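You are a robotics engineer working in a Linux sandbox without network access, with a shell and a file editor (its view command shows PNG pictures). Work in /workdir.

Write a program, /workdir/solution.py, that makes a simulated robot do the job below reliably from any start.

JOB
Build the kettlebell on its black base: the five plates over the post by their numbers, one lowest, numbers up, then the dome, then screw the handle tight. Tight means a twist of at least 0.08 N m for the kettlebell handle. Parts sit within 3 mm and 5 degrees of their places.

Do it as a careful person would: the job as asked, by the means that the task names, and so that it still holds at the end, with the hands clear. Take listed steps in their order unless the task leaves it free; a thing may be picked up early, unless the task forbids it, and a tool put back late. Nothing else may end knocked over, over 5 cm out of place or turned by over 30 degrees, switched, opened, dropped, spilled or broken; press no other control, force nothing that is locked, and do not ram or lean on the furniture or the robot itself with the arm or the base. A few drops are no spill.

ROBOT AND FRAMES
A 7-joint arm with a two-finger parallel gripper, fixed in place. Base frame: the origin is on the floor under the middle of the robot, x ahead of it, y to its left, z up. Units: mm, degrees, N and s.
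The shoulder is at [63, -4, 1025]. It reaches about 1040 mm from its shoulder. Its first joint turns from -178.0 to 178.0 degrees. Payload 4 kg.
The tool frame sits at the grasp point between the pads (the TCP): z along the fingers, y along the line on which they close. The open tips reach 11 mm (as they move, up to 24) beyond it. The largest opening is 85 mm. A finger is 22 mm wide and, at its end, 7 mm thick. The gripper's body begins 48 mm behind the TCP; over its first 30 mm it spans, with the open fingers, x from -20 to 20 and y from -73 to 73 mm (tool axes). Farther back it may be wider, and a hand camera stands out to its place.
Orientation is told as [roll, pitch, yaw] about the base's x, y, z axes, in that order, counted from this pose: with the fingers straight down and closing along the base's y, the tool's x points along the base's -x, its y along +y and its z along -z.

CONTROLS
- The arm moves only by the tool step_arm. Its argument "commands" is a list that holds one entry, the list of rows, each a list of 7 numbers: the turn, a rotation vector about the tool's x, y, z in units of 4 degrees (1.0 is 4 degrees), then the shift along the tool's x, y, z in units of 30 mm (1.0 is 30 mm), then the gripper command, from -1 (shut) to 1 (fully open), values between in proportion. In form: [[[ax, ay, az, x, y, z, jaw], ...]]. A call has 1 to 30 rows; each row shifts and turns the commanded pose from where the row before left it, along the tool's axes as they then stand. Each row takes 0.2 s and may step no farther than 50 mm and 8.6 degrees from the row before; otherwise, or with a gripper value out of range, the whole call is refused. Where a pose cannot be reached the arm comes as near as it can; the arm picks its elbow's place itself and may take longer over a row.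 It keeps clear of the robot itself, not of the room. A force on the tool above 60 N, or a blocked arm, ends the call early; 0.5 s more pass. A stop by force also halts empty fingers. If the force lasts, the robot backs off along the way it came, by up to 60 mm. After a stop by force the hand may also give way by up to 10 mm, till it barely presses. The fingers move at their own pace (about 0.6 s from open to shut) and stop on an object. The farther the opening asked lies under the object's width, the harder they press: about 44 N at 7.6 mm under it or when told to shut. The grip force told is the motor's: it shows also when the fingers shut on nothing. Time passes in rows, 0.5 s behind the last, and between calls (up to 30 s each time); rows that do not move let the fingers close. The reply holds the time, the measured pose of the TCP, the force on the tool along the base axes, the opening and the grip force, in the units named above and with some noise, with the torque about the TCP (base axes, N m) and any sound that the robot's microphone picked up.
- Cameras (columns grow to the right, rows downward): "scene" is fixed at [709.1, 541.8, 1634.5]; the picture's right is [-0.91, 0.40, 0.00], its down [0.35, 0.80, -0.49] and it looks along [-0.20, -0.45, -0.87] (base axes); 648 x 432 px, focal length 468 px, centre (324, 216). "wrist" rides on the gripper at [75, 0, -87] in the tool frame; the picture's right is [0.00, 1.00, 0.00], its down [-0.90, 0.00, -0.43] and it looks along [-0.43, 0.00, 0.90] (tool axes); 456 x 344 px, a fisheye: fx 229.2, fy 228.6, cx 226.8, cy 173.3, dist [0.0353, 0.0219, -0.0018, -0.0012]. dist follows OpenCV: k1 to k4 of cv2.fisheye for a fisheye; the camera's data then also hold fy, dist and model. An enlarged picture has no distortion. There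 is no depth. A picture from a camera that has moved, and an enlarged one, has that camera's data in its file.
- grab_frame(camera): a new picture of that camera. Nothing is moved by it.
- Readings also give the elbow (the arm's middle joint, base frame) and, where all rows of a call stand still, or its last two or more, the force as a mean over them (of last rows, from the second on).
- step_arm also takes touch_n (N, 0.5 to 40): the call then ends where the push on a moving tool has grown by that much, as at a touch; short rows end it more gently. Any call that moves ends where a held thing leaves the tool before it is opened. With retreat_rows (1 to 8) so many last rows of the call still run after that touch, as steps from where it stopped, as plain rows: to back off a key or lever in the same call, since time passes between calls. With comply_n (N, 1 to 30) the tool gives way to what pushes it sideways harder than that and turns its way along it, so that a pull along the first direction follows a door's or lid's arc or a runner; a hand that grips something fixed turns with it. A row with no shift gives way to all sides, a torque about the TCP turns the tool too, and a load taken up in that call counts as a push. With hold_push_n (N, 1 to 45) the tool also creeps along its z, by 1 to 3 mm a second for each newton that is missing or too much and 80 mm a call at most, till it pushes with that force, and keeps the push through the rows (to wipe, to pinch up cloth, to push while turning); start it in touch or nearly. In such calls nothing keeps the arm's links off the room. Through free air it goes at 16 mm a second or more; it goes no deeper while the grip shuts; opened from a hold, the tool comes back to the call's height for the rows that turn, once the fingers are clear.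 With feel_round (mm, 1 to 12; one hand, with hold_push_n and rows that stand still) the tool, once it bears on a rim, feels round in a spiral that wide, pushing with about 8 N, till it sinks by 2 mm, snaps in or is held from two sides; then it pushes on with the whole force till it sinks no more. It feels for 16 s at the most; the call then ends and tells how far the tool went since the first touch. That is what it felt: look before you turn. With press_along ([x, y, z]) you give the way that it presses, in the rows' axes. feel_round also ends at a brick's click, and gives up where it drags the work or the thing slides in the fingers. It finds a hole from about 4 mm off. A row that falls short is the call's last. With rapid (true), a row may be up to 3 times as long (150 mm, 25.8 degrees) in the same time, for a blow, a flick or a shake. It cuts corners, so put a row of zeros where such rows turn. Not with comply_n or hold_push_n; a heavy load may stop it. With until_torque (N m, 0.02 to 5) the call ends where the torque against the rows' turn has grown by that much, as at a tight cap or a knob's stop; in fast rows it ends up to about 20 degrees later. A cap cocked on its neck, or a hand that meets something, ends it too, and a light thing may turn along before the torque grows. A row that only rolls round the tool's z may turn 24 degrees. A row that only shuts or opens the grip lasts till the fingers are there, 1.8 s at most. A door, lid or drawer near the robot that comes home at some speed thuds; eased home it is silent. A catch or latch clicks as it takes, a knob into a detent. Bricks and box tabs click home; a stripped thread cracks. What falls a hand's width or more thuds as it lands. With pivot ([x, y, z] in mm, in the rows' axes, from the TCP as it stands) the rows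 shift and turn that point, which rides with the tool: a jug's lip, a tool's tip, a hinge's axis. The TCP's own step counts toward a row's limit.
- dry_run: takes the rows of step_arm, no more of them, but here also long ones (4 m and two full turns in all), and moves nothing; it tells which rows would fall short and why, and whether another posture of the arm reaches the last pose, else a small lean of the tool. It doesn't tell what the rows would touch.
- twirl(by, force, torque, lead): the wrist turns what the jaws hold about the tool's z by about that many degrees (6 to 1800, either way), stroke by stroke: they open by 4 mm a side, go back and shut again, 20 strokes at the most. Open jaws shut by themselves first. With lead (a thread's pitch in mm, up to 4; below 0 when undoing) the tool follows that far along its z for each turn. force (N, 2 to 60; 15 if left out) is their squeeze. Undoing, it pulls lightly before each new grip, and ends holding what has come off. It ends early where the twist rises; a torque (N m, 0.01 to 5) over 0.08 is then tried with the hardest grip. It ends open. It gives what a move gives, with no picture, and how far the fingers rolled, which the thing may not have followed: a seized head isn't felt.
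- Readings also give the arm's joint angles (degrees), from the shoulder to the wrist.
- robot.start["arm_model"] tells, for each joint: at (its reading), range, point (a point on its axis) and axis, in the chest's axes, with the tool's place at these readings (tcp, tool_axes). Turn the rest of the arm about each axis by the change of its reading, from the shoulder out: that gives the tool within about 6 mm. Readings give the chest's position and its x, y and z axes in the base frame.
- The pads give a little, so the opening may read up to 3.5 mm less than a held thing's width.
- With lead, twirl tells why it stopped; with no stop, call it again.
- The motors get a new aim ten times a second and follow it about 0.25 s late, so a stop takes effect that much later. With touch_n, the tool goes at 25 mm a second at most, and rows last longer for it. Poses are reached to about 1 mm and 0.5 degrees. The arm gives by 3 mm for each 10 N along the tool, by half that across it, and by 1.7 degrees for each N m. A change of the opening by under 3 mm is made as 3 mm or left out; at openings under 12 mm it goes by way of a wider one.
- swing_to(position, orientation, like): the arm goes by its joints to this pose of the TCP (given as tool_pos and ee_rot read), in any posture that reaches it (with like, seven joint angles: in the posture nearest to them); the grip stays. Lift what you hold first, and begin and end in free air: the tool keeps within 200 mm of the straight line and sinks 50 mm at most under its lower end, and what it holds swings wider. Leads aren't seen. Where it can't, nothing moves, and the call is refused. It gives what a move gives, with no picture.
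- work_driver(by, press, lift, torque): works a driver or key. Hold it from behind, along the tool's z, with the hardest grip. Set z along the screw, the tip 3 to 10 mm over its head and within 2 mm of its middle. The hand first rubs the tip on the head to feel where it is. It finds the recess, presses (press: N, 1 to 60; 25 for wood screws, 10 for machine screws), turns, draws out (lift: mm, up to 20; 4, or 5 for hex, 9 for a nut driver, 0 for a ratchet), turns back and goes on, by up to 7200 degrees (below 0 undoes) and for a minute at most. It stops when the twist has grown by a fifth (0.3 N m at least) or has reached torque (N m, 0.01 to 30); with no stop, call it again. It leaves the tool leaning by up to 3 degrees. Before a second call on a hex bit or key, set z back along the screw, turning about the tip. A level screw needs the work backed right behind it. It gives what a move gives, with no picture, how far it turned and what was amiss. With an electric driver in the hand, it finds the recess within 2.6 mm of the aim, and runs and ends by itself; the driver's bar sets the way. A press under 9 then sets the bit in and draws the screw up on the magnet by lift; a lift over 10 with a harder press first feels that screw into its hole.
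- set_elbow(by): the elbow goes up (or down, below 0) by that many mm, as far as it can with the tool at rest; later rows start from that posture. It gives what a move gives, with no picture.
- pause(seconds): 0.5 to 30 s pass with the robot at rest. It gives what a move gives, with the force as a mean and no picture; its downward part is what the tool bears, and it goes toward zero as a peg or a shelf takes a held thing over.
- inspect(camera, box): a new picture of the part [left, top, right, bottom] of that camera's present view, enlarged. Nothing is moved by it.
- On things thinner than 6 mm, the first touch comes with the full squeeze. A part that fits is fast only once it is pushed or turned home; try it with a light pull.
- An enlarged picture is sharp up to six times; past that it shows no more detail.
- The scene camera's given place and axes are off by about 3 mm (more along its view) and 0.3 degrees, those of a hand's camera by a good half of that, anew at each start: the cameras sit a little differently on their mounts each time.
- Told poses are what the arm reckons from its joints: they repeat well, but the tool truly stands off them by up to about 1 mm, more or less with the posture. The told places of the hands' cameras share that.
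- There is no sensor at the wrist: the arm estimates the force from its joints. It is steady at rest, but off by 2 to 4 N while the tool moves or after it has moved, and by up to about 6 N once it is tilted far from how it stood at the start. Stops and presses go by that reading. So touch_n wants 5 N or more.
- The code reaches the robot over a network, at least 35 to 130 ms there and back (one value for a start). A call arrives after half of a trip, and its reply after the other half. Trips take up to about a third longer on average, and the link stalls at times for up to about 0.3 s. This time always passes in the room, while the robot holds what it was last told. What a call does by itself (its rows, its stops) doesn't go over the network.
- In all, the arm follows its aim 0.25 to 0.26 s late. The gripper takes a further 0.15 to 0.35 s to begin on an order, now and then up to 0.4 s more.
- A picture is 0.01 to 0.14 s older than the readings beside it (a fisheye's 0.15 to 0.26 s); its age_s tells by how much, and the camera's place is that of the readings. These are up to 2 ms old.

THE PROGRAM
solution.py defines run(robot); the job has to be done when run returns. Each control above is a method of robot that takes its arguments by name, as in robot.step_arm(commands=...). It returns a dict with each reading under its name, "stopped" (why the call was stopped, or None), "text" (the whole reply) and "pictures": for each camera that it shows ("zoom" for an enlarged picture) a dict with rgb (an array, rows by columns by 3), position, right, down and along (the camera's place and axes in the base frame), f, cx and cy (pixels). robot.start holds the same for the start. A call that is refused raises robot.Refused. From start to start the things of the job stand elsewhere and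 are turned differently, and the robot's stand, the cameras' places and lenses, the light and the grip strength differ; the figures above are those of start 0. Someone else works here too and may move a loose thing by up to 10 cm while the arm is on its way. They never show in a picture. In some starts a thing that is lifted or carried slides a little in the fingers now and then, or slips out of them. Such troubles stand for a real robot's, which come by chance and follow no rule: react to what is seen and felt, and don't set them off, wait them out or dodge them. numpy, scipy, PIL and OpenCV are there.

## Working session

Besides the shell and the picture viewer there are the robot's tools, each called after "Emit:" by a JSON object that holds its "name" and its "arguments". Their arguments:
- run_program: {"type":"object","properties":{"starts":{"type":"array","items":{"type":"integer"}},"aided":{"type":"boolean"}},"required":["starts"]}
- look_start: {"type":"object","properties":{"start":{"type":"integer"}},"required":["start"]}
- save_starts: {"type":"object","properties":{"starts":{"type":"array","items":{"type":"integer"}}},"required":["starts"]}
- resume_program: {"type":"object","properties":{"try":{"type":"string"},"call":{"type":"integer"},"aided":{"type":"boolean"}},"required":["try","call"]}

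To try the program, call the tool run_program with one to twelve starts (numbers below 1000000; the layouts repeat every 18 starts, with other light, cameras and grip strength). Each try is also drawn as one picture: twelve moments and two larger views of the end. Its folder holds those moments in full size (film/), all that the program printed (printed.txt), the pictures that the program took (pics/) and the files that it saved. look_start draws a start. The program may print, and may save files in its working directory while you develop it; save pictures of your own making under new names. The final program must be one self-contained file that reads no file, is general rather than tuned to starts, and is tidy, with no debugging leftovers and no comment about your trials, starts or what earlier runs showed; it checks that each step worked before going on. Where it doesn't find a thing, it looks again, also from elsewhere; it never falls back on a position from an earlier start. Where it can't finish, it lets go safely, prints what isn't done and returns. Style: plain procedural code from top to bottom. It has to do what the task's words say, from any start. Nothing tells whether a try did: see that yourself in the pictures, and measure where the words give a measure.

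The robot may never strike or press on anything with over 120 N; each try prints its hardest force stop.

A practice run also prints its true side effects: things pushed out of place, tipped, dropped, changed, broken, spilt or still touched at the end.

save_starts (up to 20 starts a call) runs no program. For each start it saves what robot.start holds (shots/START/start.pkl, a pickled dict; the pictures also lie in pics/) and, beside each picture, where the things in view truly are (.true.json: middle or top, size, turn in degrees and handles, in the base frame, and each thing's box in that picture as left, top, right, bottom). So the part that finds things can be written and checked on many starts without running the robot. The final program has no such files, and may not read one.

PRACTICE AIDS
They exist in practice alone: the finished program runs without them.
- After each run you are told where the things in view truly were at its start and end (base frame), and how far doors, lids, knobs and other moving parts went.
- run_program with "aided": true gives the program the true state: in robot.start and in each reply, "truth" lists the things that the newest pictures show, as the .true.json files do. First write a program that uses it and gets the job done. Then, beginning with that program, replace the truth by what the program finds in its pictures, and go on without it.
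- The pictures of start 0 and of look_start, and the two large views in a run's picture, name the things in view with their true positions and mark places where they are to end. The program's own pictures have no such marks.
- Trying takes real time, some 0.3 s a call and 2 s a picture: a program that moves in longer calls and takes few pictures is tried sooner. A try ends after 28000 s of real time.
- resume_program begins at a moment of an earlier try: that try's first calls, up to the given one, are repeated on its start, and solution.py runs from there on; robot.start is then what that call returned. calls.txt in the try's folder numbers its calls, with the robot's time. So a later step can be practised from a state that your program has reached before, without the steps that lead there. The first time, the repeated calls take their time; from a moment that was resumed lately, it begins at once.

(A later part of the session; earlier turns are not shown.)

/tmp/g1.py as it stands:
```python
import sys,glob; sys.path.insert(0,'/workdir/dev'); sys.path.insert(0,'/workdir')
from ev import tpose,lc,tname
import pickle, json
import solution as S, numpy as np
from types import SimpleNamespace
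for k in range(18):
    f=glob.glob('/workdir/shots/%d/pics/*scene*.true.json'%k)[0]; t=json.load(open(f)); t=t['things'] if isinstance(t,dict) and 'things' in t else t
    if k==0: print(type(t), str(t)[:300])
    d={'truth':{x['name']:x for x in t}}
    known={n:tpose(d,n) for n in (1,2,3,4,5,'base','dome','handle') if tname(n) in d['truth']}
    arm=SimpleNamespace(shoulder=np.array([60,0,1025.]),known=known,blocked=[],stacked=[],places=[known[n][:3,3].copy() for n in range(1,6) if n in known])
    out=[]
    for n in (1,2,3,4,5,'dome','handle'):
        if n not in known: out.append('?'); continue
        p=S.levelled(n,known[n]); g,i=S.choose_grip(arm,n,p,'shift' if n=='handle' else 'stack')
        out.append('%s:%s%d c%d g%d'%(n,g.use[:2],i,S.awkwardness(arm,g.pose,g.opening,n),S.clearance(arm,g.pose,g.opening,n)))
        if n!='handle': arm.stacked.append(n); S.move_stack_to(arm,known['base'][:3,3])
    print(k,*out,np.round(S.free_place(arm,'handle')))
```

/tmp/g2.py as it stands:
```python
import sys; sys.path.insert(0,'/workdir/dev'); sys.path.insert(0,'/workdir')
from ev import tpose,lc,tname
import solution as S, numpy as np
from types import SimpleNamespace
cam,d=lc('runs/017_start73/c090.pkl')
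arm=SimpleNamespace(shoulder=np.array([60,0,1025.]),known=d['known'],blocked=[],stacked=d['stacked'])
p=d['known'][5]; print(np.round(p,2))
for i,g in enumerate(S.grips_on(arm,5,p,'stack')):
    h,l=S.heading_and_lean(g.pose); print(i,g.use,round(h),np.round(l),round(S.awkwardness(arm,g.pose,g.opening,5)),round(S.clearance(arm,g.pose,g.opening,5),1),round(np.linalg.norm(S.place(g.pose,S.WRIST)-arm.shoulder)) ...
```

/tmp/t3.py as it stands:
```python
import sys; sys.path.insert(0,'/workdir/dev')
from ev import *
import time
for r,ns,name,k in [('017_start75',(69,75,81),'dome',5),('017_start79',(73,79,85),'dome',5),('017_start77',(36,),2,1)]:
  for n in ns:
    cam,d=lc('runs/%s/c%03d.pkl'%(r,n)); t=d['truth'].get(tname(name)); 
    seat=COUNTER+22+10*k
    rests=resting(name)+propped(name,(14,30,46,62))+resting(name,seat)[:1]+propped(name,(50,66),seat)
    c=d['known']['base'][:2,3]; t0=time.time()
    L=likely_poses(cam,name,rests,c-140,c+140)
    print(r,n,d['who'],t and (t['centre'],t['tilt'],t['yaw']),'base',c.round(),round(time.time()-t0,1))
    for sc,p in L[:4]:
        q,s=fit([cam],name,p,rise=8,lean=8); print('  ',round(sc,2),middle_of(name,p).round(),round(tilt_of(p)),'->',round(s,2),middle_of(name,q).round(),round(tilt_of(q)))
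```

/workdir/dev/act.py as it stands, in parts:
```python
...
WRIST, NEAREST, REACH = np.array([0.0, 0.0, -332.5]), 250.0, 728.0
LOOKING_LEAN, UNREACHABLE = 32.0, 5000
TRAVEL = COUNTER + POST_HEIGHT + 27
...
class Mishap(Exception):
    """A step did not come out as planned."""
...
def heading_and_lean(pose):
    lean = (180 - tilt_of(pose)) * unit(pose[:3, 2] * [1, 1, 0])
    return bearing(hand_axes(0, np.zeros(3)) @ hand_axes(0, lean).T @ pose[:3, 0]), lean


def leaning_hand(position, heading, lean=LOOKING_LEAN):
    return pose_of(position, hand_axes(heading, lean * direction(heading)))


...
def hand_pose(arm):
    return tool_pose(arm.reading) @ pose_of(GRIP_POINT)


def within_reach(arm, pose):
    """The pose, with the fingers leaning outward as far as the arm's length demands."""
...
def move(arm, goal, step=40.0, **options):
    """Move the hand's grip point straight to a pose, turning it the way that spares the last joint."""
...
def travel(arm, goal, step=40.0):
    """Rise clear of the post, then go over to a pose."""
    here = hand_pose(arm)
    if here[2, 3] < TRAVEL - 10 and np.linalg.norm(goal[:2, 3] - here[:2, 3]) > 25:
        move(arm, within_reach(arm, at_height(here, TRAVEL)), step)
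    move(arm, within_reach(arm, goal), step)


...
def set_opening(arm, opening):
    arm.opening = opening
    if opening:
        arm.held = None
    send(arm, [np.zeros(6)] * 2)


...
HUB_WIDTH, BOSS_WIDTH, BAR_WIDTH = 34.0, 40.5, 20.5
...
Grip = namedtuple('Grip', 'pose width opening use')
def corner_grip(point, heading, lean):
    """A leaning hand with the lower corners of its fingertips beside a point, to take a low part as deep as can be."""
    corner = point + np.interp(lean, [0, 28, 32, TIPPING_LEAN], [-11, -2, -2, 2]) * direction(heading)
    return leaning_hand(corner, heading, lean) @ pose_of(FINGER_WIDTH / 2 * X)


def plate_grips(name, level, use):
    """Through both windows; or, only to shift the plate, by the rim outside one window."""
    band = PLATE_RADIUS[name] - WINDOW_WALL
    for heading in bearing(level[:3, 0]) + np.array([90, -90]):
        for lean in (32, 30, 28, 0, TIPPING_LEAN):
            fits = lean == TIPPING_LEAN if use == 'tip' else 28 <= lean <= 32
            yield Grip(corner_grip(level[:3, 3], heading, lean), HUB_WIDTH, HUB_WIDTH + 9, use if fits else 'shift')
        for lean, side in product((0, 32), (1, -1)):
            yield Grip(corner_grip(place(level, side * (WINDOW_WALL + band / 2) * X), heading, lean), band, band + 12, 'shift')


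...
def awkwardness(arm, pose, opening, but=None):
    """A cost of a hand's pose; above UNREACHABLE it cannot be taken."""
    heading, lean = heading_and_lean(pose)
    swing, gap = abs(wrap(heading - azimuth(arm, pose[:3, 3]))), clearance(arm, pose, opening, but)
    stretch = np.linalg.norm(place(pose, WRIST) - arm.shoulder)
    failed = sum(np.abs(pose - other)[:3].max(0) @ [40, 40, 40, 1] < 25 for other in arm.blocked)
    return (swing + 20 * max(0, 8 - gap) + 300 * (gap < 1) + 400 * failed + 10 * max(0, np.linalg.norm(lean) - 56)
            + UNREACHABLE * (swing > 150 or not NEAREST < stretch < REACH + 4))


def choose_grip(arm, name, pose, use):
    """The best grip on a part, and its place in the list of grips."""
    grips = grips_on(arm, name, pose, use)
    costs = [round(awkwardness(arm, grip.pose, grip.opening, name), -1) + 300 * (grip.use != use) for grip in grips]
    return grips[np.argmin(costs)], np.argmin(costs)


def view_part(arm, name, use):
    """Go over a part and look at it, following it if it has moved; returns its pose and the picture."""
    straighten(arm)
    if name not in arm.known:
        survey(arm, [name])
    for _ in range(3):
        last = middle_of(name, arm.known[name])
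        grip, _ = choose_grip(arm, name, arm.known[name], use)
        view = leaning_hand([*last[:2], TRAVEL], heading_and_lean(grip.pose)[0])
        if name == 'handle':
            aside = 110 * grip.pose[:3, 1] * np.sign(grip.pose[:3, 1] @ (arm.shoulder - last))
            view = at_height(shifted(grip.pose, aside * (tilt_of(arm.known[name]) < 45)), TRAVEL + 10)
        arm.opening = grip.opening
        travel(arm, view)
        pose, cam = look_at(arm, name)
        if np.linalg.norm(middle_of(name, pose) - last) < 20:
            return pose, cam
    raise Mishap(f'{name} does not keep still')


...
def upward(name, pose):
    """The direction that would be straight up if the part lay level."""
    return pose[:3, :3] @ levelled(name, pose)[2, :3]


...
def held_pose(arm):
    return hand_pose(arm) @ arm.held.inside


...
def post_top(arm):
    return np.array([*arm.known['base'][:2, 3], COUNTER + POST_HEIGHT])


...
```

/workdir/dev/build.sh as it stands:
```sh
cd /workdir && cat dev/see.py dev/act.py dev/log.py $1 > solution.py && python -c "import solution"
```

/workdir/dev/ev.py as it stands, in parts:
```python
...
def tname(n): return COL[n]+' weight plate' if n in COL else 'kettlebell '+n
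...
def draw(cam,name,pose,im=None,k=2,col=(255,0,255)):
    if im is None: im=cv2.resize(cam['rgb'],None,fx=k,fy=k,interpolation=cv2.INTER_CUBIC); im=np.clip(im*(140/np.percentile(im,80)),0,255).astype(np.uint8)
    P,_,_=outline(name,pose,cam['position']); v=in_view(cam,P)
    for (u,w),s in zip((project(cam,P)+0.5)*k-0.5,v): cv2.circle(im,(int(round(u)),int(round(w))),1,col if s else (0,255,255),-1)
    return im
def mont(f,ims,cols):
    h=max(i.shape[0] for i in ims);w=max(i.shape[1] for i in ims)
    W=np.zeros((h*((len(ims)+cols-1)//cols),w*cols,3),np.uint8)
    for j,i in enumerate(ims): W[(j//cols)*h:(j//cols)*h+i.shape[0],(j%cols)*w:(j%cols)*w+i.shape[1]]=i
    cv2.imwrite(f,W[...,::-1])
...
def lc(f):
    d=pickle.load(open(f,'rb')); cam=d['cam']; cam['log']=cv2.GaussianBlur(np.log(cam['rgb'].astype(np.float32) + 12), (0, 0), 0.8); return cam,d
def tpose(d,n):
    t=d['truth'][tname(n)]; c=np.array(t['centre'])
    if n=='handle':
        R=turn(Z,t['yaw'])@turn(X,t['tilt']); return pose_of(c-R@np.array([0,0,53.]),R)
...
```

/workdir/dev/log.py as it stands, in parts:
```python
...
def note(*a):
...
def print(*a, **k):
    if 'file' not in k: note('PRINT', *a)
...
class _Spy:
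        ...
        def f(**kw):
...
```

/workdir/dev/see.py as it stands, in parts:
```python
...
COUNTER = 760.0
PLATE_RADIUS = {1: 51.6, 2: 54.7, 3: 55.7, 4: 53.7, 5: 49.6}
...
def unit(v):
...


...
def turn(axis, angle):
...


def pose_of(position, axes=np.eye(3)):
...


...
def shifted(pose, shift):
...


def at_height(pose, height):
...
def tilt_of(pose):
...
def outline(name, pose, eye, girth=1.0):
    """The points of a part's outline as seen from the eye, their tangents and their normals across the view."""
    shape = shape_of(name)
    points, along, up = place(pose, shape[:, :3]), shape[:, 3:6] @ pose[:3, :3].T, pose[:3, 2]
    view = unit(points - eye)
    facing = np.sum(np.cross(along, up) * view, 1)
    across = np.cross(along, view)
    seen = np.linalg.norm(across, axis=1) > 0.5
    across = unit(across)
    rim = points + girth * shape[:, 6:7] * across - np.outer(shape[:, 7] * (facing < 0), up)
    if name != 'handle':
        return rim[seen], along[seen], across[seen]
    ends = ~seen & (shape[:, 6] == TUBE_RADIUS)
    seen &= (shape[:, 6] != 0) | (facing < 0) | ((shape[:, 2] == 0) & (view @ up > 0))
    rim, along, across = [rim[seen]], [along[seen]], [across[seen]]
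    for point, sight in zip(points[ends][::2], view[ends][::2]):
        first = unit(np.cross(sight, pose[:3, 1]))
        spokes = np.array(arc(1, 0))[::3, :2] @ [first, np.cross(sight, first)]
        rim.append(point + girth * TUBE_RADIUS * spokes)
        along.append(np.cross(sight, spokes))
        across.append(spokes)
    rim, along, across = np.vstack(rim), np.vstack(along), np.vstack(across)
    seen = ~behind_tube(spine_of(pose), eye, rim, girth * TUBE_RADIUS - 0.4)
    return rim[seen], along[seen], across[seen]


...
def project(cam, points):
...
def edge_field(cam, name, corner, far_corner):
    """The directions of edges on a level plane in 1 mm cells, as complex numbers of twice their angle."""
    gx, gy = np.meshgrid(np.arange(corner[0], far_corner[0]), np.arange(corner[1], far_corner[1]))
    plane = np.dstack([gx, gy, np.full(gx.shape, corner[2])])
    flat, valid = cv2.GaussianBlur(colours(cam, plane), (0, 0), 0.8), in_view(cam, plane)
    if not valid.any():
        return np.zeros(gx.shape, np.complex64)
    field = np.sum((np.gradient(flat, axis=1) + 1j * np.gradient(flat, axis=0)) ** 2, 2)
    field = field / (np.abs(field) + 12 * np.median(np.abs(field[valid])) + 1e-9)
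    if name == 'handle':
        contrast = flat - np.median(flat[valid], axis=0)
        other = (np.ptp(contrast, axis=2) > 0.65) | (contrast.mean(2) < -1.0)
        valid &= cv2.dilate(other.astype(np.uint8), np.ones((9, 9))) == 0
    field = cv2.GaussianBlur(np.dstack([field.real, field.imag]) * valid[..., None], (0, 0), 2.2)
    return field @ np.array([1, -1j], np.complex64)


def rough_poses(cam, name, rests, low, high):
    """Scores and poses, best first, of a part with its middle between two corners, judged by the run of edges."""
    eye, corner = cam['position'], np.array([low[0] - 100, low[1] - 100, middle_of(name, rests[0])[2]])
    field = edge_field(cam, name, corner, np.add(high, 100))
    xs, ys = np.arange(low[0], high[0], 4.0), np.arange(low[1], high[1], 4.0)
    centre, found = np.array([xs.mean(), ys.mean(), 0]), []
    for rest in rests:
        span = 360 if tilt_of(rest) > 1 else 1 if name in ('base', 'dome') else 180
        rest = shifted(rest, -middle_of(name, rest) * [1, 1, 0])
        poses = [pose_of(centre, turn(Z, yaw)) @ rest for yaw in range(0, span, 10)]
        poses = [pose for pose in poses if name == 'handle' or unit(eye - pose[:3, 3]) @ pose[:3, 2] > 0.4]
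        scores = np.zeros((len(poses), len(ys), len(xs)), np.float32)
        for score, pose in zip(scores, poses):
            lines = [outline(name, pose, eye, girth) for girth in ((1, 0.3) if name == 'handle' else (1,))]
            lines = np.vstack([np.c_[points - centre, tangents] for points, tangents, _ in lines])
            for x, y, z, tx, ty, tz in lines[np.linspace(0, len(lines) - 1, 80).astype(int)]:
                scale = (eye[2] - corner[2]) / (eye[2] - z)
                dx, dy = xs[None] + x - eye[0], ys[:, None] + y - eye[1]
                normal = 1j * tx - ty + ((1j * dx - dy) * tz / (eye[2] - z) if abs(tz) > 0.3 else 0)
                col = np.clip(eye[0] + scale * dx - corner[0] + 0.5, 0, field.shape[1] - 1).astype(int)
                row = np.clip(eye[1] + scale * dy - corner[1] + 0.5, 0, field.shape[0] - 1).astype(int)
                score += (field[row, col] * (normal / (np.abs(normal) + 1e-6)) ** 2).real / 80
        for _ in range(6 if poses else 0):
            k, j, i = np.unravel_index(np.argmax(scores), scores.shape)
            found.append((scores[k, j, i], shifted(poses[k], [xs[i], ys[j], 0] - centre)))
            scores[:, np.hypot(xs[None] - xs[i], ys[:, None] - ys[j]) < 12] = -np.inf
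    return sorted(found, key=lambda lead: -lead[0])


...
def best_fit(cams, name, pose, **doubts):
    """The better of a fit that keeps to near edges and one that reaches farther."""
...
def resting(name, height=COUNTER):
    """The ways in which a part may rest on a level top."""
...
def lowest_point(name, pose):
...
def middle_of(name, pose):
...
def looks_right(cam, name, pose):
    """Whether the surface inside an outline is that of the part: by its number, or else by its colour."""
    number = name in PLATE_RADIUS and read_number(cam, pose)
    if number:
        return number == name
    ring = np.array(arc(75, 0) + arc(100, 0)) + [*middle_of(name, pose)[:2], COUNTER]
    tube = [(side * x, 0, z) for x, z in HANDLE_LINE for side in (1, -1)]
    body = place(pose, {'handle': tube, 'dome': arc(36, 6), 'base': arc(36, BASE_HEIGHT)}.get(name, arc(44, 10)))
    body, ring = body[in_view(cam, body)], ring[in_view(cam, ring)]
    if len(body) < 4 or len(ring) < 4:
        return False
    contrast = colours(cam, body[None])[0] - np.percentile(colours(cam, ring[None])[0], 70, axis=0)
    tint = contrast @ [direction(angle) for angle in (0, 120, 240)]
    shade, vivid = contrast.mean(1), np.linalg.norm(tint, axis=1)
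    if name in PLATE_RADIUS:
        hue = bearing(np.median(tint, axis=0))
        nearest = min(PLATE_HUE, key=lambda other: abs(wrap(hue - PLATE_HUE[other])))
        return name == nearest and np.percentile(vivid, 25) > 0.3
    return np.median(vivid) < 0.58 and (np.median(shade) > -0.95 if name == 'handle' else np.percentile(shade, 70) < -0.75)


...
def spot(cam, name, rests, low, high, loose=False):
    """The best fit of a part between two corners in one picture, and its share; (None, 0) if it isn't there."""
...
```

```bash
cd /workdir && python - <<'E'
s=open('dev/see.py').read()
s=s.replace("if name == 'handle' or unit(eye - pose[:3, 3]) @ pose[:3, 2] > 0.4]","if name != 'dome' or unit(eye - pose[:3, 3]) @ pose[:3, 2] > 0.4]")
s=s.replace("""    return np.median(vivid) < 0.58 and (np.median(shade) > -0.95 if name == 'handle' else np.percentile(shade, 70) < -0.75)
""","""    if name == 'handle':
        return np.median(vivid) < 0.58 and np.median(shade) > -0.95
    return np.percentile(vivid, 70) < 0.4 and np.percentile(shade, 70) < -0.7
""")
open('dev/see.py','w').write(s)
E
python /tmp/t3.py; cat > /tmp/t5.py <<'E'
import sys; sys.path.insert(0,'/workdir/dev')
from ev import *
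ims=[]
for r,n in [('017_start75',75),('017_start79',79),('017_start75',69)]:
    cam,d=lc('runs/%s/c%03d.pkl'%(r,n)); t=d['truth'][tname('dome')]
    best=None
    for az in range(0,360,10):
        R=turn(Z,az)@turn(X,t['tilt']); p=pose_of(np.array(t['centre'])-13*R[:,2],R)
        q,s=best_fit([cam],'dome',p,rise=3,lean=3)
        if best is None or s>best[0]: best=s,az,q
    q=best[2]; print(best[:2],middle_of('dome',q).round(),tilt_of(q),lowest_point('dome',q),looks_right(cam,'dome',q),unit(cam['position']-q[:3,3])@q[:3,2])
    im=draw(cam,'dome',q,k=1); u,v=project(cam,q[:3,3]).astype(int); r=int(cam['f']*80/np.linalg.norm(cam['position']-q[:3,3]))
    ims.append(cv2.resize(im[max(0,v-r):v+r,max(0,u-r):u+r],(480,480)))
mont('/tmp/o.png',ims,3)
E
python /tmp/t5.py
```

```text
017_start75 69 search_counter ([672.0, 79.0, 870.0], 60, -58.0) base [668. 102.] 1.1
017_start75 75 search_counter ([672.0, 79.0, 870.0], 60, -58.0) base [668. 102.] 0.9
   0.39 [656.  86. 876.] 66 -> 0.59 [665.  94. 864.] 67
   0.37 [748. 126. 802.] 62 -> 0.42 [755. 132. 796.] 57
   0.34 [668.  82. 870.] 50 -> 0.64 [671.  87. 866.] 59
   0.34 [716. 126. 796.] 46 -> 0.39 [738. 141. 773.] 48
017_start75 81 search_counter ([672.0, 79.0, 870.0], 60, -58.0) base [668. 102.] 1.0
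017_start79 73 search_counter ([715.0, 81.0, 870.0], 60, -57.0) base [712. 100.] 1.0
   0.42 [708.  80. 870.] 50 -> 0.44 [695.  78. 887.] 50
   0.39 [772. 100. 802.] 62 -> 0.45 [761.  97. 817.] 59
017_start79 79 follow_leads ([715.0, 81.0, 870.0], 60, -57.0) base [712. 100.] 0.9
   0.33 [768. 128. 802.] 62 -> 0.36 [768. 131. 802.] 61
   0.29 [704.  72. 870.] 50 -> 0.46 [690.  64. 885.] 50
   0.28 [816. 148. 796.] 46 -> 0.49 [812. 146. 801.] 44
   0.28 [760. 116. 802.] 62 -> 0.37 [785. 133. 780.] 58
017_start79 85 search_counter ([715.0, 81.0, 870.0], 60, -57.0) base [712. 100.] 1.0
017_start77 36 search_counter ([579.0, 103.0, 842.0], 67, -83.0) base [585.  87.] 13.1
   0.59 [581. 103. 844.] 66 -> 0.71 [580. 103. 842.] 67
   0.58 [581. 103. 844.] 66 -> 0.7 [581. 103. 841.] 67
   0.58 [581. 103. 844.] 66 -> 0.7 [580. 103. 842.] 67
   0.58 [581. 103. 844.] 66 -> 0.67 [580. 103. 842.] 67
(0.6635133624076843, 10) [671.  87. 866.] 58.91838731031482 824.2858154831757 True 0.674351163793339
(0.6449555158615112, 0) [715.  88. 866.] 58.827622625227384 824.446424290156 True 0.6266912050408878
(0.5010397434234619, 0) [670.  85. 866.] 56.73546158278008 825.5704832231172 True 0.46518585605724655
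```

View /tmp/o.png

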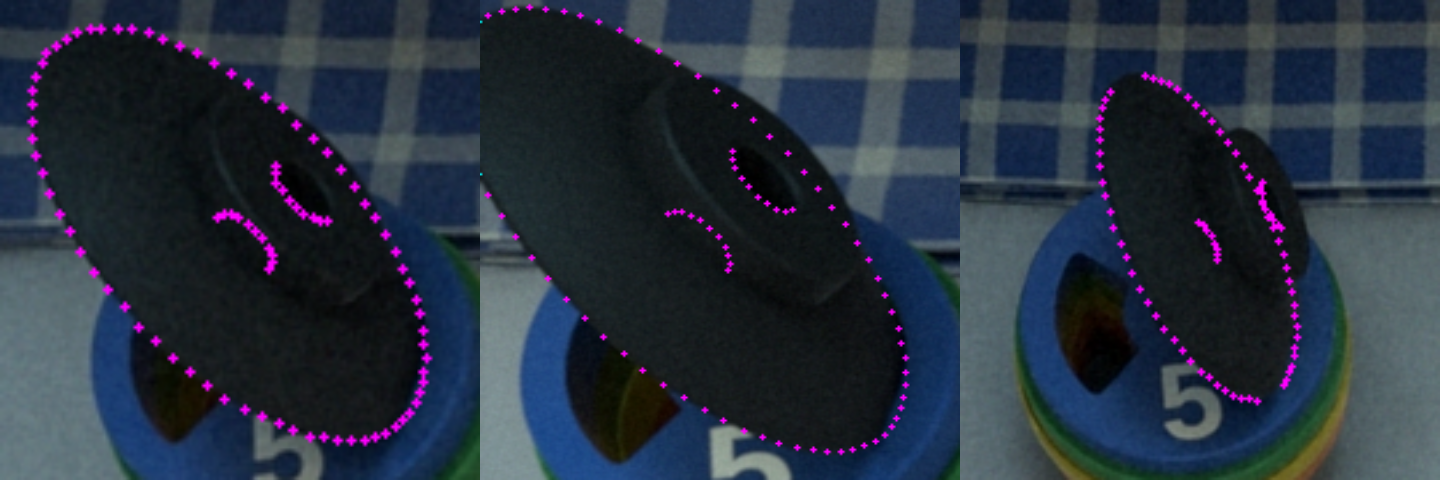

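```bash
cd /workdir && python - <<'E'
s=open('dev/see.py').read()
s=s.replace("""    rim = points + girth * shape[:, 6:7] * across - np.outer(shape[:, 7] * (facing < 0), up)
""","""    lower_edge = (facing < 0) & ((name != 'dome') | (view @ up < -0.88))
    rim = points + girth * shape[:, 6:7] * across - np.outer(shape[:, 7] * lower_edge, up)
""")
s=s.replace("""        valid &= cv2.dilate(other.astype(np.uint8), np.ones((9, 9))) == 0
""","""        valid &= cv2.dilate(other.astype(np.uint8), np.ones((9, 9))) == 0
    elif name == 'dome':
        contrast = flat - np.percentile(flat[valid], 70, axis=0)
        black = (np.ptp(contrast, axis=2) < 0.45) & (contrast.mean(2) < -0.7)
        valid &= cv2.dilate(cv2.erode(black.astype(np.uint8), np.ones((5, 5))), np.ones((13, 13))) > 0
""")
open('dev/see.py','w').write(s)
E
python /tmp/t3.py | head -30;  python /tmp/t5.py; cat > /tmp/t6.py <<'E'
import sys,glob; sys.path.insert(0,'/workdir/dev')
from ev import *
import see_v2; see_v2.note=note
AREAS = [((340, 20), (860, 500)), ((340, -400), (860, 80))]
for r in sorted(glob.glob('runs/01[67]*')):
    o=[]
    for name in ['dome']:
        V=[lc(r+'/c00%d.pkl'%k) for k in (1,2)]
        p,s=max((spot(c,name,resting(name),*a) for (c,d),a in zip(V,AREAS)),key=lambda f:f[1])
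        t=[d for c,d in V if tname(name) in d['truth']]
        o.append((round(s,2),None if p is None or not t else np.round(p[:2,3]-tpose(t[0],name)[:2,3]).tolist()))
    print(r[5:],o)
E
python /tmp/t6.py
```

```text
017_start75 69 search_counter ([672.0, 79.0, 870.0], 60, -58.0) base [668. 102.] 1.2
   0.33 [720.  98. 802.] 62 -> 0.41 [709.  95. 818.] 59
   0.31 [720.  90. 796.] 46 -> 0.29 [714.  89. 806.] 49
   0.29 [708.  82. 802.] 62 -> 0.27 [707.  81. 801.] 64
   0.29 [668.  82. 870.] 50 -> 0.36 [664.  79. 871.] 47
017_start75 75 search_counter ([672.0, 79.0, 870.0], 60, -58.0) base [668. 102.] 1.0
   0.38 [660.  82. 876.] 66 -> 0.71 [672.  88. 865.] 59
   0.33 [748. 126. 802.] 62 -> 0.41 [750. 130. 800.] 57
   0.32 [732. 122. 802.] 62 -> 0.43 [733. 120. 804.] 64
   0.31 [732. 134. 796.] 46 -> 0.45 [702. 110. 830.] 53
017_start75 81 search_counter ([672.0, 79.0, 870.0], 60, -58.0) base [668. 102.] 1.1
   0.37 [732.  50. 796.] 46 -> 0.58 [740.  43. 788.] 50
   0.27 [708.  50. 802.] 62 -> 0.36 [721.  41. 785.] 58
   0.27 [720.  50. 796.] 46 -> 0.39 [718.  47. 798.] 46
   0.23 [744.  50. 796.] 46 -> 0.61 [743.  43. 787.] 49
017_start79 73 search_counter ([715.0, 81.0, 870.0], 60, -57.0) base [712. 100.] 1.2
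   0.41 [772. 100. 802.] 62 -> 0.47 [757.  96. 820.] 60
   0.35 [712.  84. 870.] 50 -> 0.33 [702.  79. 877.] 48
   0.33 [760.  88. 802.] 62 -> 0.37 [747.  87. 820.] 56
   0.33 [772.  88. 796.] 46 -> 0.32 [773.  88. 796.] 47
017_start79 79 follow_leads ([715.0, 81.0, 870.0], 60, -57.0) base [712. 100.] 1.0
   0.31 [768. 128. 802.] 62 -> 0.36 [768. 131. 802.] 62
   0.29 [792. 124. 802.] 62 -> 0.33 [793. 124. 803.] 65
   0.28 [708.  80. 876.] 66 -> 0.72 [716.  89. 864.] 59
   0.26 [708.  88. 870.] 50 -> 0.72 [717.  89. 864.] 59
017_start79 85 search_counter ([715.0, 81.0, 870.0], 60, -57.0) base [712. 100.] 1.0
   0.33 [780.  48. 796.] 46 -> 0.46 [783.  44. 792.] 49
   0.25 [792.  48. 796.] 46 -> 0.57 [796.  43. 788.] 49
   0.22 [768.  52. 796.] 46 -> 0.36 [755.  52. 808.] 48
   0.21 [744.  60. 802.] 62 -> 0.2 [751.  52. 790.] 63
(0.7391189336776733, 340) [672.  88. 864.] 58.868949207555474 822.9550366047524 True 0.678909171848759
(0.7368431091308594, 20) [717.  89. 864.] 59.20052711834389 822.2103419717423 True 0.6286782640413632
(0.493527352809906, 0) [670.  86. 866.] 57.24485380547479 825.6005482941509 True 0.4588709515269251
016_start56 [(0.99, [-3.0, 2.0])]
016_start59 [(0.91, [1.0, 3.0])]
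016_start60 [(0.94, [-2.0, -0.0])]
016_start61 [(0.99, [2.0, 1.0])]
016_start62 [(0.98, [5.0, 2.0])]
016_start64 [(0.99, [-2.0, 5.0])]
016_start65 [(0.92, [-2.0, 1.0])]
016_start66 [(0.91, [2.0, -1.0])]
016_start67 [(0.99, [-2.0, -4.0])]
016_start68 [(0.99, [-1.0, 0.0])]
016_start69 [(0.99, [-1.0, -1.0])]
016_start71 [(0.99, [-1.0, 1.0])]
017_start72 [(0.99, [1.0, -1.0])]
017_start73 [(0.95, [-1.0, 0.0])]
017_start75 [(0.98, [-2.0, 2.0])]
017_start77 [(0.93, [3.0, 2.0])]
017_start79 [(0.99, [1.0, -1.0])]
017_start89 [(1.0, [1.0, -1.0])]
```

```bash
cd /workdir && python - <<'E'
s=open('dev/act.py').read()
s=s.replace("""        for lean, side in product((0, 32), (1, -1)):
""","""        camera_below = corner_grip(level[:3, 3], heading, 32) @ pose_of(np.zeros(3), turn(Z, 180))
        yield Grip(camera_below, HUB_WIDTH, HUB_WIDTH + 9, 'shift')
        for lean, side in product((0, 32), (1, -1)):
""")
s=s.replace("""    return (swing + 20 * max(0, 8 - gap) + 300 * (gap < 1) + 400 * failed + 10 * max(0, np.linalg.norm(lean) - 56)
            + UNREACHABLE * (swing > 150 or not NEAREST < stretch < REACH + 4))
""","""    slant = np.linalg.norm(lean)
    possible = swing < 155 and slant < 72 and gap > -8 and NEAREST < stretch < REACH + 4
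    return swing + 20 * max(0, 8 - gap) + 300 * (gap < 1) + 400 * failed + 10 * max(0, slant - 56) + UNREACHABLE * (not possible)
""")
s=s.replace("""        last = middle_of(name, arm.known[name])
        grip, _ = choose_grip(arm, name, arm.known[name], use)
        view = leaning_hand([*last[:2], TRAVEL], heading_and_lean(grip.pose)[0])
        if name == 'handle':
            aside = 110 * grip.pose[:3, 1] * np.sign(grip.pose[:3, 1] @ (arm.shoulder - last))
            view = at_height(shifted(grip.pose, aside * (tilt_of(arm.known[name]) < 45)), TRAVEL + 10)
        arm.opening = grip.opening
        travel(arm, view)
""","""        last, up = middle_of(name, arm.known[name]), upward(name, arm.known[name])
        grip, _ = choose_grip(arm, name, arm.known[name], use)
        view = leaning_hand([*last[:2], max(TRAVEL, last[2] + 85)], heading_and_lean(grip.pose)[0])
        if name == 'handle':
            aside = 110 * grip.pose[:3, 1] * np.sign(grip.pose[:3, 1] @ (arm.shoulder - last))
            view = at_height(shifted(grip.pose, aside * (tilt_of(arm.known[name]) < 45)), view[2, 3] + 10)
        elif name == 'dome' and up[2] < 0.75:
            view = shifted(grip.pose, 60 * up + 20 * Z)
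        arm.opening = grip.opening
        travel(arm, at_height(view, max(view[2, 3], last[2] + 85)))
        if view[2, 3] < last[2] + 85:
            move(arm, within_reach(arm, view))
""")
open('dev/act.py','w').write(s)
E
sh dev/build.sh; python /tmp/g1.py | cut -c1-200; python /tmp/g2.py
```

```text
<class 'list'> [{'name': 'kettlebell base', 'centre': [674.0, 41.0, 816.0], 'size': [97.0, 97.0, 113.0], 'yaw': 17.0, 'tilt': 0, 'foot_top_z': [760.0, 873.0], 'box': [220, 198, 267, 244]}, {'name': 'r
0 1:st0 c12 g8 2:st0 c40 g8 3:st0 c8 g8 4:st10 c22 g8 5:st1 c72 g8 dome:st28 c0 g10 handle:sh7 c7 g8 [ 550. -214.  760.]
1 1:st1 c15 g8 2:st0 c49 g8 3:st0 c19 g8 4:st10 c47 g8 5:st2 c17 g8 dome:st28 c0 g13 handle:sh6 c29 g8 [ 452. -135.  760.]
2 1:st0 c14 g8 2:st10 c36 g8 3:st10 c37 g8 4:st0 c69 g8 5:st10 c1 g8 dome:st28 c0 g12 handle:sh7 c77 g8 [ 527. -158.  760.]
3 1:st10 c10 g8 2:st0 c86 g8 3:st0 c42 g8 4:st0 c50 g8 5:st10 c24 g8 dome:st28 c0 g20 handle:sh6 c1 g8 [ 518. -205.  760.]
4 1:st0 c86 g8 2:st0 c29 g8 3:st0 c22 g8 4:st10 c2 g8 5:st10 c74 g8 dome:st28 c0 g20 handle:sh1 c1 g8 [ 577. -216.  760.]
5 1:st0 c80 g8 2:st0 c51 g8 3:st0 c2 g8 4:st0 c76 g8 5:st10 c62 g8 dome:st28 c0 g20 handle:sh6 c74 g8 [ 538. -148.  760.]
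6 1:st0 c17 g8 2:st0 c66 g8 3:st0 c18 g8 4:st10 c43 g8 5:st10 c42 g8 dome:st28 c0 g20 handle:sh6 c23 g8 [ 466. -158.  760.]
7 1:st10 c49 g8 2:st0 c43 g8 3:st0 c32 g8 4:st10 c0 g8 5:st10 c52 g8 dome:st28 c0 g13 handle:sh0 c6 g8 [ 545. -173.  760.]
8 1:st0 c46 g7 2:st0 c28 g8 3:st0 c58 g8 4:st0 c90 g8 5:st0 c92 g8 dome:st28 c0 g20 handle:sh0 c28 g8 [ 513. -159.  760.]
9 1:st0 c70 g8 2:st0 c73 g8 3:st0 c51 g8 4:st10 c75 g8 5:st0 c5 g8 dome:st28 c0 g20 handle:sh0 c22 g8 [ 501. -221.  760.]
10 1:st0 c15 g8 2:st0 c85 g8 3:st10 c67 g7 4:st0 c21 g8 5:st0 c28 g8 dome:st28 c0 g20 handle:sh0 c9 g79 [ 525. -124.  760.]
11 1:st10 c64 g8 2:st0 c46 g8 3:st0 c28 g7 4:st0 c65 g8 5:st0 c29 g8 dome:st28 c0 g20 handle:sh0 c18 g8 [ 465. -121.  760.]
12 1:st0 c5 g8 2:st10 c29 g8 3:st0 c81 g8 4:st10 c45 g8 5:st10 c54 g8 dome:st28 c0 g20 handle:sh6 c63 g8 [ 470. -100.  760.]
13 1:st10 c4 g8 2:st0 c25 g8 3:st0 c69 g8 4:st10 c31 g8 5:st10 c26 g8 dome:st28 c0 g15 handle:sh1 c66 g8 [ 554. -208.  760.]
14 1:st0 c6 g8 2:st0 c39 g8 3:st10 c79 g8 4:st0 c88 g8 5:st0 c5 g8 dome:st28 c0 g20 handle:sh6 c31 g8 [546. -94. 760.]
15 1:st10 c0 g8 2:st0 c41 g8 3:st0 c63 g8 4:st0 c31 g8 5:st0 c63 g8 dome:st28 c0 g20 handle:sh6 c9 g8 [523. -99. 760.]
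16 1:st0 c54 g8 2:st10 c70 g8 3:st0 c33 g8 4:st0 c8 g8 5:st0 c67 g8 dome:st28 c0 g20 handle:sh6 c19 g8 [ 498. -112.  760.]
17 1:st0 c41 g8 2:st10 c56 g8 3:st0 c13 g8 4:st0 c36 g8 5:st0 c13 g8 dome:st28 c0 g20 handle:sh6 c53 g8 [ 549. -110.  760.]
[[ 1.8000e-01  4.6000e-01 -8.7000e-01  5.7595e+02]
 [-9.8000e-01  1.5000e-01 -1.2000e-01  7.6660e+01]
 [ 7.0000e-02  8.7000e-01  4.8000e-01  8.0237e+02]
 [ 0.0000e+00  0.0000e+00  0.0000e+00  1.0000e+00]]
0 stack 15 [91. 17.  0.] 6272 -21.8 298
1 stack 15 [89. 17.  0.] 6166 -17.5 289
2 stack 15 [88. 16. -0.] 6059 -13.1 281
3 shift 13 [60.  9. -0.] 5055 12.9 239
4 shift 17 [113.  25.   0.] 8936 -143.4 419
5 shift -165 [91. 17.  0.] 7255 -62.6 298
6 shift 13 [60.  9. -0.] 5060 12.0 243
7 shift 13 [60.  9. -0.] 5051 18.6 242
8 shift 15 [91. 17.  0.] 6212 -18.5 301
9 shift 15 [91. 17.  0.] 6332 -25.0 301
10 stack -168 [29.  1. -0.] 5177 17.6 357
11 stack -168 [31.  2. -0.] 5177 17.6 346
12 stack -168 [33.  2. -0.] 5177 17.6 336
13 shift -167 [60.  9. -0.] 5296 4.5 239
14 shift -169 [ 7. -3. -0.] 5178 12.5 486
15 shift 12 [29.  1. -0.] 3 17.6 357
16 shift -167 [60.  9. -0.] 5226 7.8 243
17 shift -167 [60.  9. -0.] 5365 1.3 242
18 shift -168 [29.  1. -0.] 5172 16.9 360
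19 shift -168 [29.  1. -0.] 5178 22.9 360
```

```bash
cd /workdir && cat > dev/harness.py <<'E'


# DEV: let go of each part once near the post
_move = move
_H = SimpleNamespace(done=set(), rng=None, want=DROP)
def move(arm, goal, step=40.0, **options):
    h = arm.held
    if h and h.name in _H.want and h.name not in _H.done and h.use in ('stack', 'screw') and 'base' in arm.known:
        here, post = hand_pose(arm), post_top(arm)
        if np.linalg.norm((goal[:3, 3] - post)[:2]) < 20 and np.linalg.norm((here[:3, 3] - post)[:2]) > 60:
            if _H.rng is None: _H.rng = np.random.default_rng(int(arm.lens['rgb'].sum()) % 100003)
            _H.done.add(h.name)
            w = _H.want[h.name]
            back = unit((here[:3, 3] - goal[:3, 3]) * [1, 1, 0])
            if w == 'window':
                d, back = 30, (goal @ h.inside)[:3, 0] * _H.rng.choice([-1, 1])
            else:
                d = _H.rng.uniform(*w)
            _move(arm, within_reach(arm, shifted(goal, d * back)), step)
            lost = middle_of(h.name, held_pose(arm))
            set_opening(arm, h.opening + 6)
            _move(arm, within_reach(arm, shifted(hand_pose(arm), 40 * Z)), 20)
            r = arm.robot.pause(seconds=1)
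            r = arm.robot.grab_frame(camera='scene')
            tn = {1: 'red', 2: 'orange', 3: 'yellow', 4: 'green', 5: 'blue'}[h.name] + ' weight plate' if h.name in PLATE_RADIUS else 'kettlebell ' + h.name
            t = {t['name']: t for t in r.get('truth') or []}.get(tn)
            note('DROP', h.name, 'd', round(d), t and (np.round(np.array(t['centre']) - [*post[:2], COUNTER]).tolist(), 'tilt', t['tilt'], 'yaw', t['yaw']))
            arm.fallen[h.name] = lost
            raise Mishap('dropped')
    return _move(arm, goal, step, **options)
_attempt = attempt
def attempt(arm, task, step, *a):
    if task.startswith(STOP): return False
    ok = _attempt(arm, task, step, *a)
    if not ok: note('FAILED', task)
    return ok
TRIES = 5
E
cat > dev/hb.sh <<'E'
cd /workdir && printf "\n%s\n" "$1" > /tmp/hcfg.py && cat dev/see.py dev/act.py dev/log.py /tmp/hcfg.py dev/harness.py > solution.py && python -c "import solution"
E
sh dev/hb.sh "DROP={1:(17,24),2:'window',3:(5,30),4:'window'}; STOP='stack plate 5'; FARTHEST=610"
```

```text
(no output)
```

Emit:
{"name": "run_program", "arguments": {"starts": [72,77,74,76,78,80], "aided": true}}

```text
start 72: the program ran to its end; ended at 292 s after 157 calls; force stops 0; side effects: none; picture: runs/018_start72/film.png
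truly, at the start (base frame, mm): kettlebell base middle [674.0, 41.0, 816.0], turned 17.0 degrees; red weight plate middle [540.0, -15.0, 765.0], turned -79.0 degrees; orange weight plate middle [535.0, 317.0, 765.0], turned -15.0 degrees; yellow weight plate middle [550.0, -184.0, 765.0], turned -102.0 degrees; green weight plate middle [681.0, 318.0, 765.0], turned 94.0 degrees; blue weight plate middle [625.0, 182.0, 765.0], turned 1.0 degrees; kettlebell dome middle [687.0, -85.0, 773.0], turned -179.0 degrees; kettlebell handle middle [759.0, -201.0, 776.0], turned 159.0 degrees
truly, at the end (base frame, mm): kettlebell base middle [716.0, 121.0, 816.0], turned 19.0 degrees; red weight plate middle [535.0, -86.0, 770.0], turned -5.0 degrees; orange weight plate middle [535.0, 317.0, 765.0], turned -15.0 degrees; yellow weight plate middle [550.0, -184.0, 765.0], turned -102.0 degrees; green weight plate middle [681.0, 318.0, 765.0], turned 94.0 degrees; blue weight plate middle [625.0, 182.0, 765.0], turned 1.0 degrees; kettlebell dome middle [687.0, -85.0, 773.0], turned -179.0 degrees; kettlebell handle middle [759.0, -201.0, 776.0], turned 159.0 degrees
truly, parts that move: top left drawer unit drawer slides from 0 (shut) to 455 (open) mm: 0 at the start, 0 to 0 on the way, 0 at the end; second left drawer unit drawer slides from 0 (shut) to 455 (open) mm: 0 at the start, 0 to 0 on the way, 0 at the end; dial turns from 0 (shut) to 355 (open) degrees: 0 at the start, 0 to 0 on the way, 0 at the end; third left drawer unit drawer slides from 0 (shut) to 455 (open) mm: 0 at the start, 0 to 0 on the way, 0 at the end
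stack plate 1: dropped
stack plate 1: the part slipped out of the fingers
stack plate 1: the part slipped out of the fingers
stack plate 1: the part slipped out of the fingers
stack plate 1: the part slipped out of the fingers
Not done: stack plate 1, stack plate 2, stack plate 3, stack plate 4, stack plate 5, put on the dome, start the handle on its thread, screw the handle tight, move the hand clear

start 77: the program ran to its end; ended at 478 s after 272 calls; force stops 0; side effects: none; picture: runs/018_start77/film.png
truly, at the start (base frame, mm): kettlebell base middle [637.0, 139.0, 816.0], turned -91.0 degrees; red weight plate middle [481.0, 63.0, 765.0], turned 0.0 degrees; orange weight plate middle [536.0, 381.0, 765.0], turned -103.0 degrees; yellow weight plate middle [518.0, -148.0, 765.0], turned -105.0 degrees; green weight plate middle [688.0, 266.0, 765.0], turned 10.0 degrees; blue weight plate middle [502.0, 227.0, 765.0], turned 54.0 degrees; kettlebell dome middle [610.0, -2.0, 773.0], turned -90.0 degrees; kettlebell handle middle [674.0, -146.0, 776.0], turned 93.0 degrees
truly, at the end (base frame, mm): kettlebell base middle [634.0, 141.0, 816.0], turned -89.0 degrees; red weight plate middle [633.0, 140.0, 787.0], turned -76.0 degrees; orange weight plate middle [634.0, 141.0, 797.0], turned -75.0 degrees; yellow weight plate middle [633.0, 141.0, 807.0], turned -77.0 degrees; green weight plate middle [634.0, 141.0, 817.0], turned -77.0 degrees; blue weight plate middle [502.0, 227.0, 765.0], turned 54.0 degrees; kettlebell dome middle [609.0, -4.0, 773.0], turned -90.0 degrees; kettlebell handle middle [674.0, -146.0, 776.0], turned 93.0 degrees; tea towel middle [871.0, 213.0, 763.0], its own corners [[757.0, 46.0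, 761.0], [761.0, 47.0, 763.0], [760.0, 54.0, 764.0], [760.0, 59.0, 766.0]], 26% lying open; kitchen timer middle [892.0, 233.0, 1177.0], turned -90.0 degrees; dial middle [892.0, 233.0, 1208.0], turned to 0.0 degrees (shut 0.0, open 355.0); tea tin middle [902.0, 72.0, 1216.0], turned -80.0 degrees; sponge middle [790.0, -210.0, 776.0]; lid middle [902.0, 72.0, 1267.0], turned -80.0 degrees
truly, parts that move: top left drawer unit drawer slides from 0 (shut) to 455 (open) mm: 0 at the start, 0 to 0 on the way, 0 at the end; second left drawer unit drawer slides from 0 (shut) to 455 (open) mm: 0 at the start, 0 to 0 on the way, 0 at the end; dial turns from 0 (shut) to 355 (open) degrees: 0 at the start, 0 to 0 on the way, 0 at the end; third left drawer unit drawer slides from 0 (shut) to 455 (open) mm: 0 at the start, 0 to 0 on the way, 0 at the end; left counter cupboard door turns from 0 (shut) to 108 (open) degrees: 0 at the start, 0 to 0 on the way, 0 at the end
stack plate 1: dropped
stack plate 2: dropped
stack plate 3: dropped
stack plate 4: dropped
Not done: stack plate 5, put on the dome, start the handle on its thread, screw the handle tight, move the hand clear

start 74: the program ran to its end; ended at 515 s after 296 calls; force stops 0; side effects: none; picture: runs/018_start74/film.png
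truly, at the start (base frame, mm): kettlebell base middle [697.0, 101.0, 816.0], turned 12.0 degrees; red weight plate middle [553.0, 33.0, 765.0], turned -101.0 degrees; orange weight plate middle [551.0, 325.0, 765.0], turned 87.0 degrees; yellow weight plate middle [527.0, -158.0, 765.0], turned 33.0 degrees; green weight plate middle [704.0, 288.0, 765.0], turned -136.0 degrees; blue weight plate middle [547.0, 186.0, 765.0], turned 112.0 degrees; kettlebell dome middle [731.0, -25.0, 773.0], turned -84.0 degrees; kettlebell handle middle [713.0, -178.0, 776.0], turned 88.0 degrees
truly, at the end (base frame, mm): kettlebell base middle [644.0, 91.0, 816.0], turned 13.0 degrees; red weight plate middle [644.0, 91.0, 787.0], turned -80.0 degrees; orange weight plate middle [645.0, 91.0, 797.0], turned 101.0 degrees; yellow weight plate middle [644.0, 91.0, 807.0], turned 99.0 degrees; green weight plate middle [645.0, 92.0, 817.0], turned -82.0 degrees; blue weight plate middle [547.0, 186.0, 765.0], turned 112.0 degrees; kettlebell dome middle [731.0, -25.0, 773.0], turned -84.0 degrees; kettlebell handle middle [713.0, -178.0, 776.0], turned 88.0 degrees; tea towel middle [921.0, 163.0, 763.0], its own corners [[807.0, -4.0, 761.0], [811.0, -3.0, 763.0], [810.0, 4.0, 764.0], [810.0, 9.0, 766.0]], 26% lying open; kitchen timer middle [942.0, 182.0, 1177.0], turned -90.0 degrees; dial middle [942.0, 182.0, 1208.0], turned to 0.0 degrees (shut 0.0, open 355.0); tea tin middle [952.0, 22.0, 1216.0], turned -80.0 degrees; sponge middle [840.0, -260.0, 776.0]
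truly, parts that move: top left drawer unit drawer slides from 0 (shut) to 455 (open) mm: 0 at the start, 0 to 0 on the way, 0 at the end; second left drawer unit drawer slides from 0 (shut) to 455 (open) mm: 0 at the start, 0 to 0 on the way, 0 at the end; dial turns from 0 (shut) to 355 (open) degrees: 0 at the start, 0 to 0 on the way, 0 at the end; third left drawer unit drawer slides from 0 (shut) to 455 (open) mm: 0 at the start, 0 to 0 on the way, 0 at the end; left counter cupboard door turns from 0 (shut) to 108 (open) degrees: 0 at the start, 0 to 0 on the way, 0 at the end
stack plate 1: dropped
stack plate 1: the fingers did not get down beside 1
stack plate 2: dropped
stack plate 3: dropped
stack plate 4: dropped
Not done: stack plate 5, put on the dome, start the handle on its thread, screw the handle tight, move the hand clear

start 76: the program ran to its end; ended at 511 s after 290 calls; force stops 0; side effects: none; picture: runs/018_start76/film.png
truly, at the start (base frame, mm): kettlebell base middle [736.0, 74.0, 816.0], turned 162.0 degrees; red weight plate middle [535.0, 18.0, 765.0], turned 0.0 degrees; orange weight plate middle [565.0, 286.0, 765.0], turned -90.0 degrees; yellow weight plate middle [577.0, -246.0, 765.0], turned -138.0 degrees; green weight plate middle [716.0, 271.0, 765.0], turned 115.0 degrees; blue weight plate middle [552.0, 157.0, 765.0], turned -177.0 degrees; kettlebell dome middle [666.0, -89.0, 773.0], turned -86.0 degrees; kettlebell handle middle [788.0, -190.0, 776.0], turned -19.0 degrees
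truly, at the end (base frame, mm): kettlebell base middle [648.0, 64.0, 816.0], turned 162.0 degrees; red weight plate middle [649.0, 65.0, 787.0], turned -84.0 degrees; orange weight plate middle [648.0, 64.0, 797.0], turned -83.0 degrees; yellow weight plate middle [648.0, 65.0, 807.0], turned -84.0 degrees; green weight plate middle [649.0, 64.0, 817.0], turned 96.0 degrees; blue weight plate middle [552.0, 157.0, 765.0], turned -177.0 degrees; kettlebell dome middle [666.0, -89.0, 773.0], turned -86.0 degrees; kettlebell handle middle [788.0, -190.0, 776.0], turned -19.0 degrees; top left drawer unit drawer middle [689.0, 100.0, 648.0], slid to 0.0 (shut 0.0, open 455.0); tea towel middle [921.0, 113.0, 763.0], its own corners [[807.0, -54.0, 761.0], [811.0, -53.0, 763.0], [810.0, -46.0, 764.0], [810.0, -41.0, 766.0]], 26% lying open; kitchen timer middle [942.0, 132.0, 1177.0], turned -90.0 degrees; second left drawer unit drawer middle [689.0, 100.0, 519.0], slid to 0.0 (shut 0.0, open 455.0); dial middle [942.0, 132.0, 1208.0], turned to 0.0 degrees (shut 0.0, open 355.0); tea tin middle [952.0, -28.0, 1216.0], turned -80.0 degrees
truly, parts that move: top left drawer unit drawer slides from 0 (shut) to 455 (open) mm: 0 at the start, 0 to 0 on the way, 0 at the end; second left drawer unit drawer slides from 0 (shut) to 455 (open) mm: 0 at the start, 0 to 0 on the way, 0 at the end; dial turns from 0 (shut) to 355 (open) degrees: 0 at the start, 0 to 0 on the way, 0 at the end; third left drawer unit drawer slides from 0 (shut) to 455 (open) mm: 0 at the start, 0 to 0 on the way, 0 at the end
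stack plate 1: dropped
stack plate 2: dropped
stack plate 3: dropped
stack plate 4: dropped
Not done: stack plate 5, put on the dome, start the handle on its thread, screw the handle tight, move the hand clear

start 78: the program ran to its end; ended at 626 s after 342 calls; force stops 0; side effects: none; picture: runs/018_start78/film.png
truly, at the start (base frame, mm): kettlebell base middle [579.0, 184.0, 816.0], turned 77.0 degrees; red weight plate middle [472.0, 31.0, 765.0], turned -68.0 degrees; orange weight plate middle [459.0, 367.0, 765.0], turned -115.0 degrees; yellow weight plate middle [446.0, -188.0, 765.0], turned -97.0 degrees; green weight plate middle [620.0, 337.0, 765.0], turned 165.0 degrees; blue weight plate middle [434.0, 215.0, 765.0], turned 163.0 degrees; kettlebell dome middle [641.0, 0.0, 773.0], turned -95.0 degrees; kettlebell handle middle [600.0, -177.0, 776.0], turned -171.0 degrees
truly, at the end (base frame, mm): kettlebell base middle [579.0, 184.0, 816.0], turned 77.0 degrees; red weight plate middle [579.0, 183.0, 787.0], turned 108.0 degrees; orange weight plate middle [579.0, 184.0, 797.0], turned -70.0 degrees; yellow weight plate middle [579.0, 184.0, 807.0], turned -71.0 degrees; green weight plate middle [580.0, 184.0, 817.0], turned 109.0 degrees; blue weight plate middle [434.0, 215.0, 765.0], turned 163.0 degrees; kettlebell dome middle [641.0, 0.0, 773.0], turned -95.0 degrees; kettlebell handle middle [600.0, -177.0, 776.0], turned -171.0 degrees; tea towel middle [821.0, 163.0, 763.0], its own corners [[707.0, -4.0, 761.0], [711.0, -3.0, 763.0], [710.0, 4.0, 764.0], [710.0, 9.0, 766.0]], 26% lying open; kitchen timer middle [842.0, 183.0, 1177.0], turned -90.0 degrees; dial middle [842.0, 183.0, 1208.0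], turned to 0.0 degrees (shut 0.0, open 355.0); tea tin middle [852.0, 22.0, 1216.0], turned -80.0 degrees
truly, parts that move: top left drawer unit drawer slides from 0 (shut) to 455 (open) mm: 0 at the start, 0 to 0 on the way, 0 at the end; second left drawer unit drawer slides from 0 (shut) to 455 (open) mm: 0 at the start, 0 to 0 on the way, 0 at the end; dial turns from 0 (shut) to 355 (open) degrees: 0 at the start, 0 to 0 on the way, 0 at the end; third left drawer unit drawer slides from 0 (shut) to 455 (open) mm: 0 at the start, 0 to 0 on the way, 0 at the end; water cooler cool paddle turns from 0 (shut) to 22 (open) degrees: -0 at the start, -0 to -0 on the way, -0 at the end
stack plate 1: the part slipped out of the fingers
stack plate 1: dropped
stack plate 1: the part slipped out of the fingers
stack plate 2: the part slipped out of the fingers
stack plate 2: dropped
stack plate 2: the part slipped out of the fingers
stack plate 2: the part slipped out of the fingers
stack plate 3: dropped
stack plate 3: the part slipped out of the fingers
stack plate 4: dropped
Not done: stack plate 5, put on the dome, start the handle on its thread, screw the handle tight, move the hand clear

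start 80: the program ran to its end; ended at 460 s after 265 calls; force stops 0; side effects: none; picture: runs/018_start80/film.png
truly, at the start (base frame, mm): kettlebell base middle [632.0, 142.0, 816.0], turned -88.0 degrees; red weight plate middle [502.0, -11.0, 765.0], turned -139.0 degrees; orange weight plate middle [484.0, 354.0, 765.0], turned -79.0 degrees; yellow weight plate middle [493.0, -189.0, 765.0], turned -173.0 degrees; green weight plate middle [655.0, 322.0, 765.0], turned 30.0 degrees; blue weight plate middle [485.0, 138.0, 765.0], turned -165.0 degrees; kettlebell dome middle [670.0, -6.0, 773.0], turned 28.0 degrees; kettlebell handle middle [667.0, -176.0, 776.0], turned 9.0 degrees
truly, at the end (base frame, mm): kettlebell base middle [617.0, 193.0, 816.0], turned -83.0 degrees; red weight plate middle [618.0, 193.0, 787.0], turned -71.0 degrees; orange weight plate middle [618.0, 193.0, 797.0], turned -71.0 degrees; yellow weight plate middle [617.0, 192.0, 807.0], turned -70.0 degrees; green weight plate middle [618.0, 193.0, 817.0], turned -72.0 degrees; blue weight plate middle [485.0, 138.0, 765.0], turned -165.0 degrees; kettlebell dome middle [670.0, -6.0, 773.0], turned 28.0 degrees; kettlebell handle middle [667.0, -176.0, 776.0], turned 9.0 degrees; top left drawer unit drawer middle [639.0, 150.0, 648.0], slid to 0.0 (shut 0.0, open 455.0); tea towel middle [871.0, 163.0, 763.0], its own corners [[757.0, -4.0, 761.0], [761.0, -3.0, 763.0], [760.0, 4.0, 764.0], [760.0, 9.0, 766.0]], 26% lying open; second left drawer unit drawer middle [639.0, 150.0, 519.0], slid to 0.0 (shut 0.0, open 455.0)
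truly, parts that move: top left drawer unit drawer slides from 0 (shut) to 455 (open) mm: 0 at the start, 0 to 0 on the way, 0 at the end; second left drawer unit drawer slides from 0 (shut) to 455 (open) mm: 0 at the start, 0 to 0 on the way, 0 at the end; third left drawer unit drawer slides from 0 (shut) to 455 (open) mm: 0 at the start, 0 to 0 on the way, 0 at the end
stack plate 1: dropped
stack plate 2: dropped
stack plate 3: the part slipped out of the fingers
stack plate 4: dropped
stack plate 4: the part slipped out of the fingers
Not done: stack plate 5, put on the dome, start the handle on its thread, screw the handle tight, move the hand clear
```

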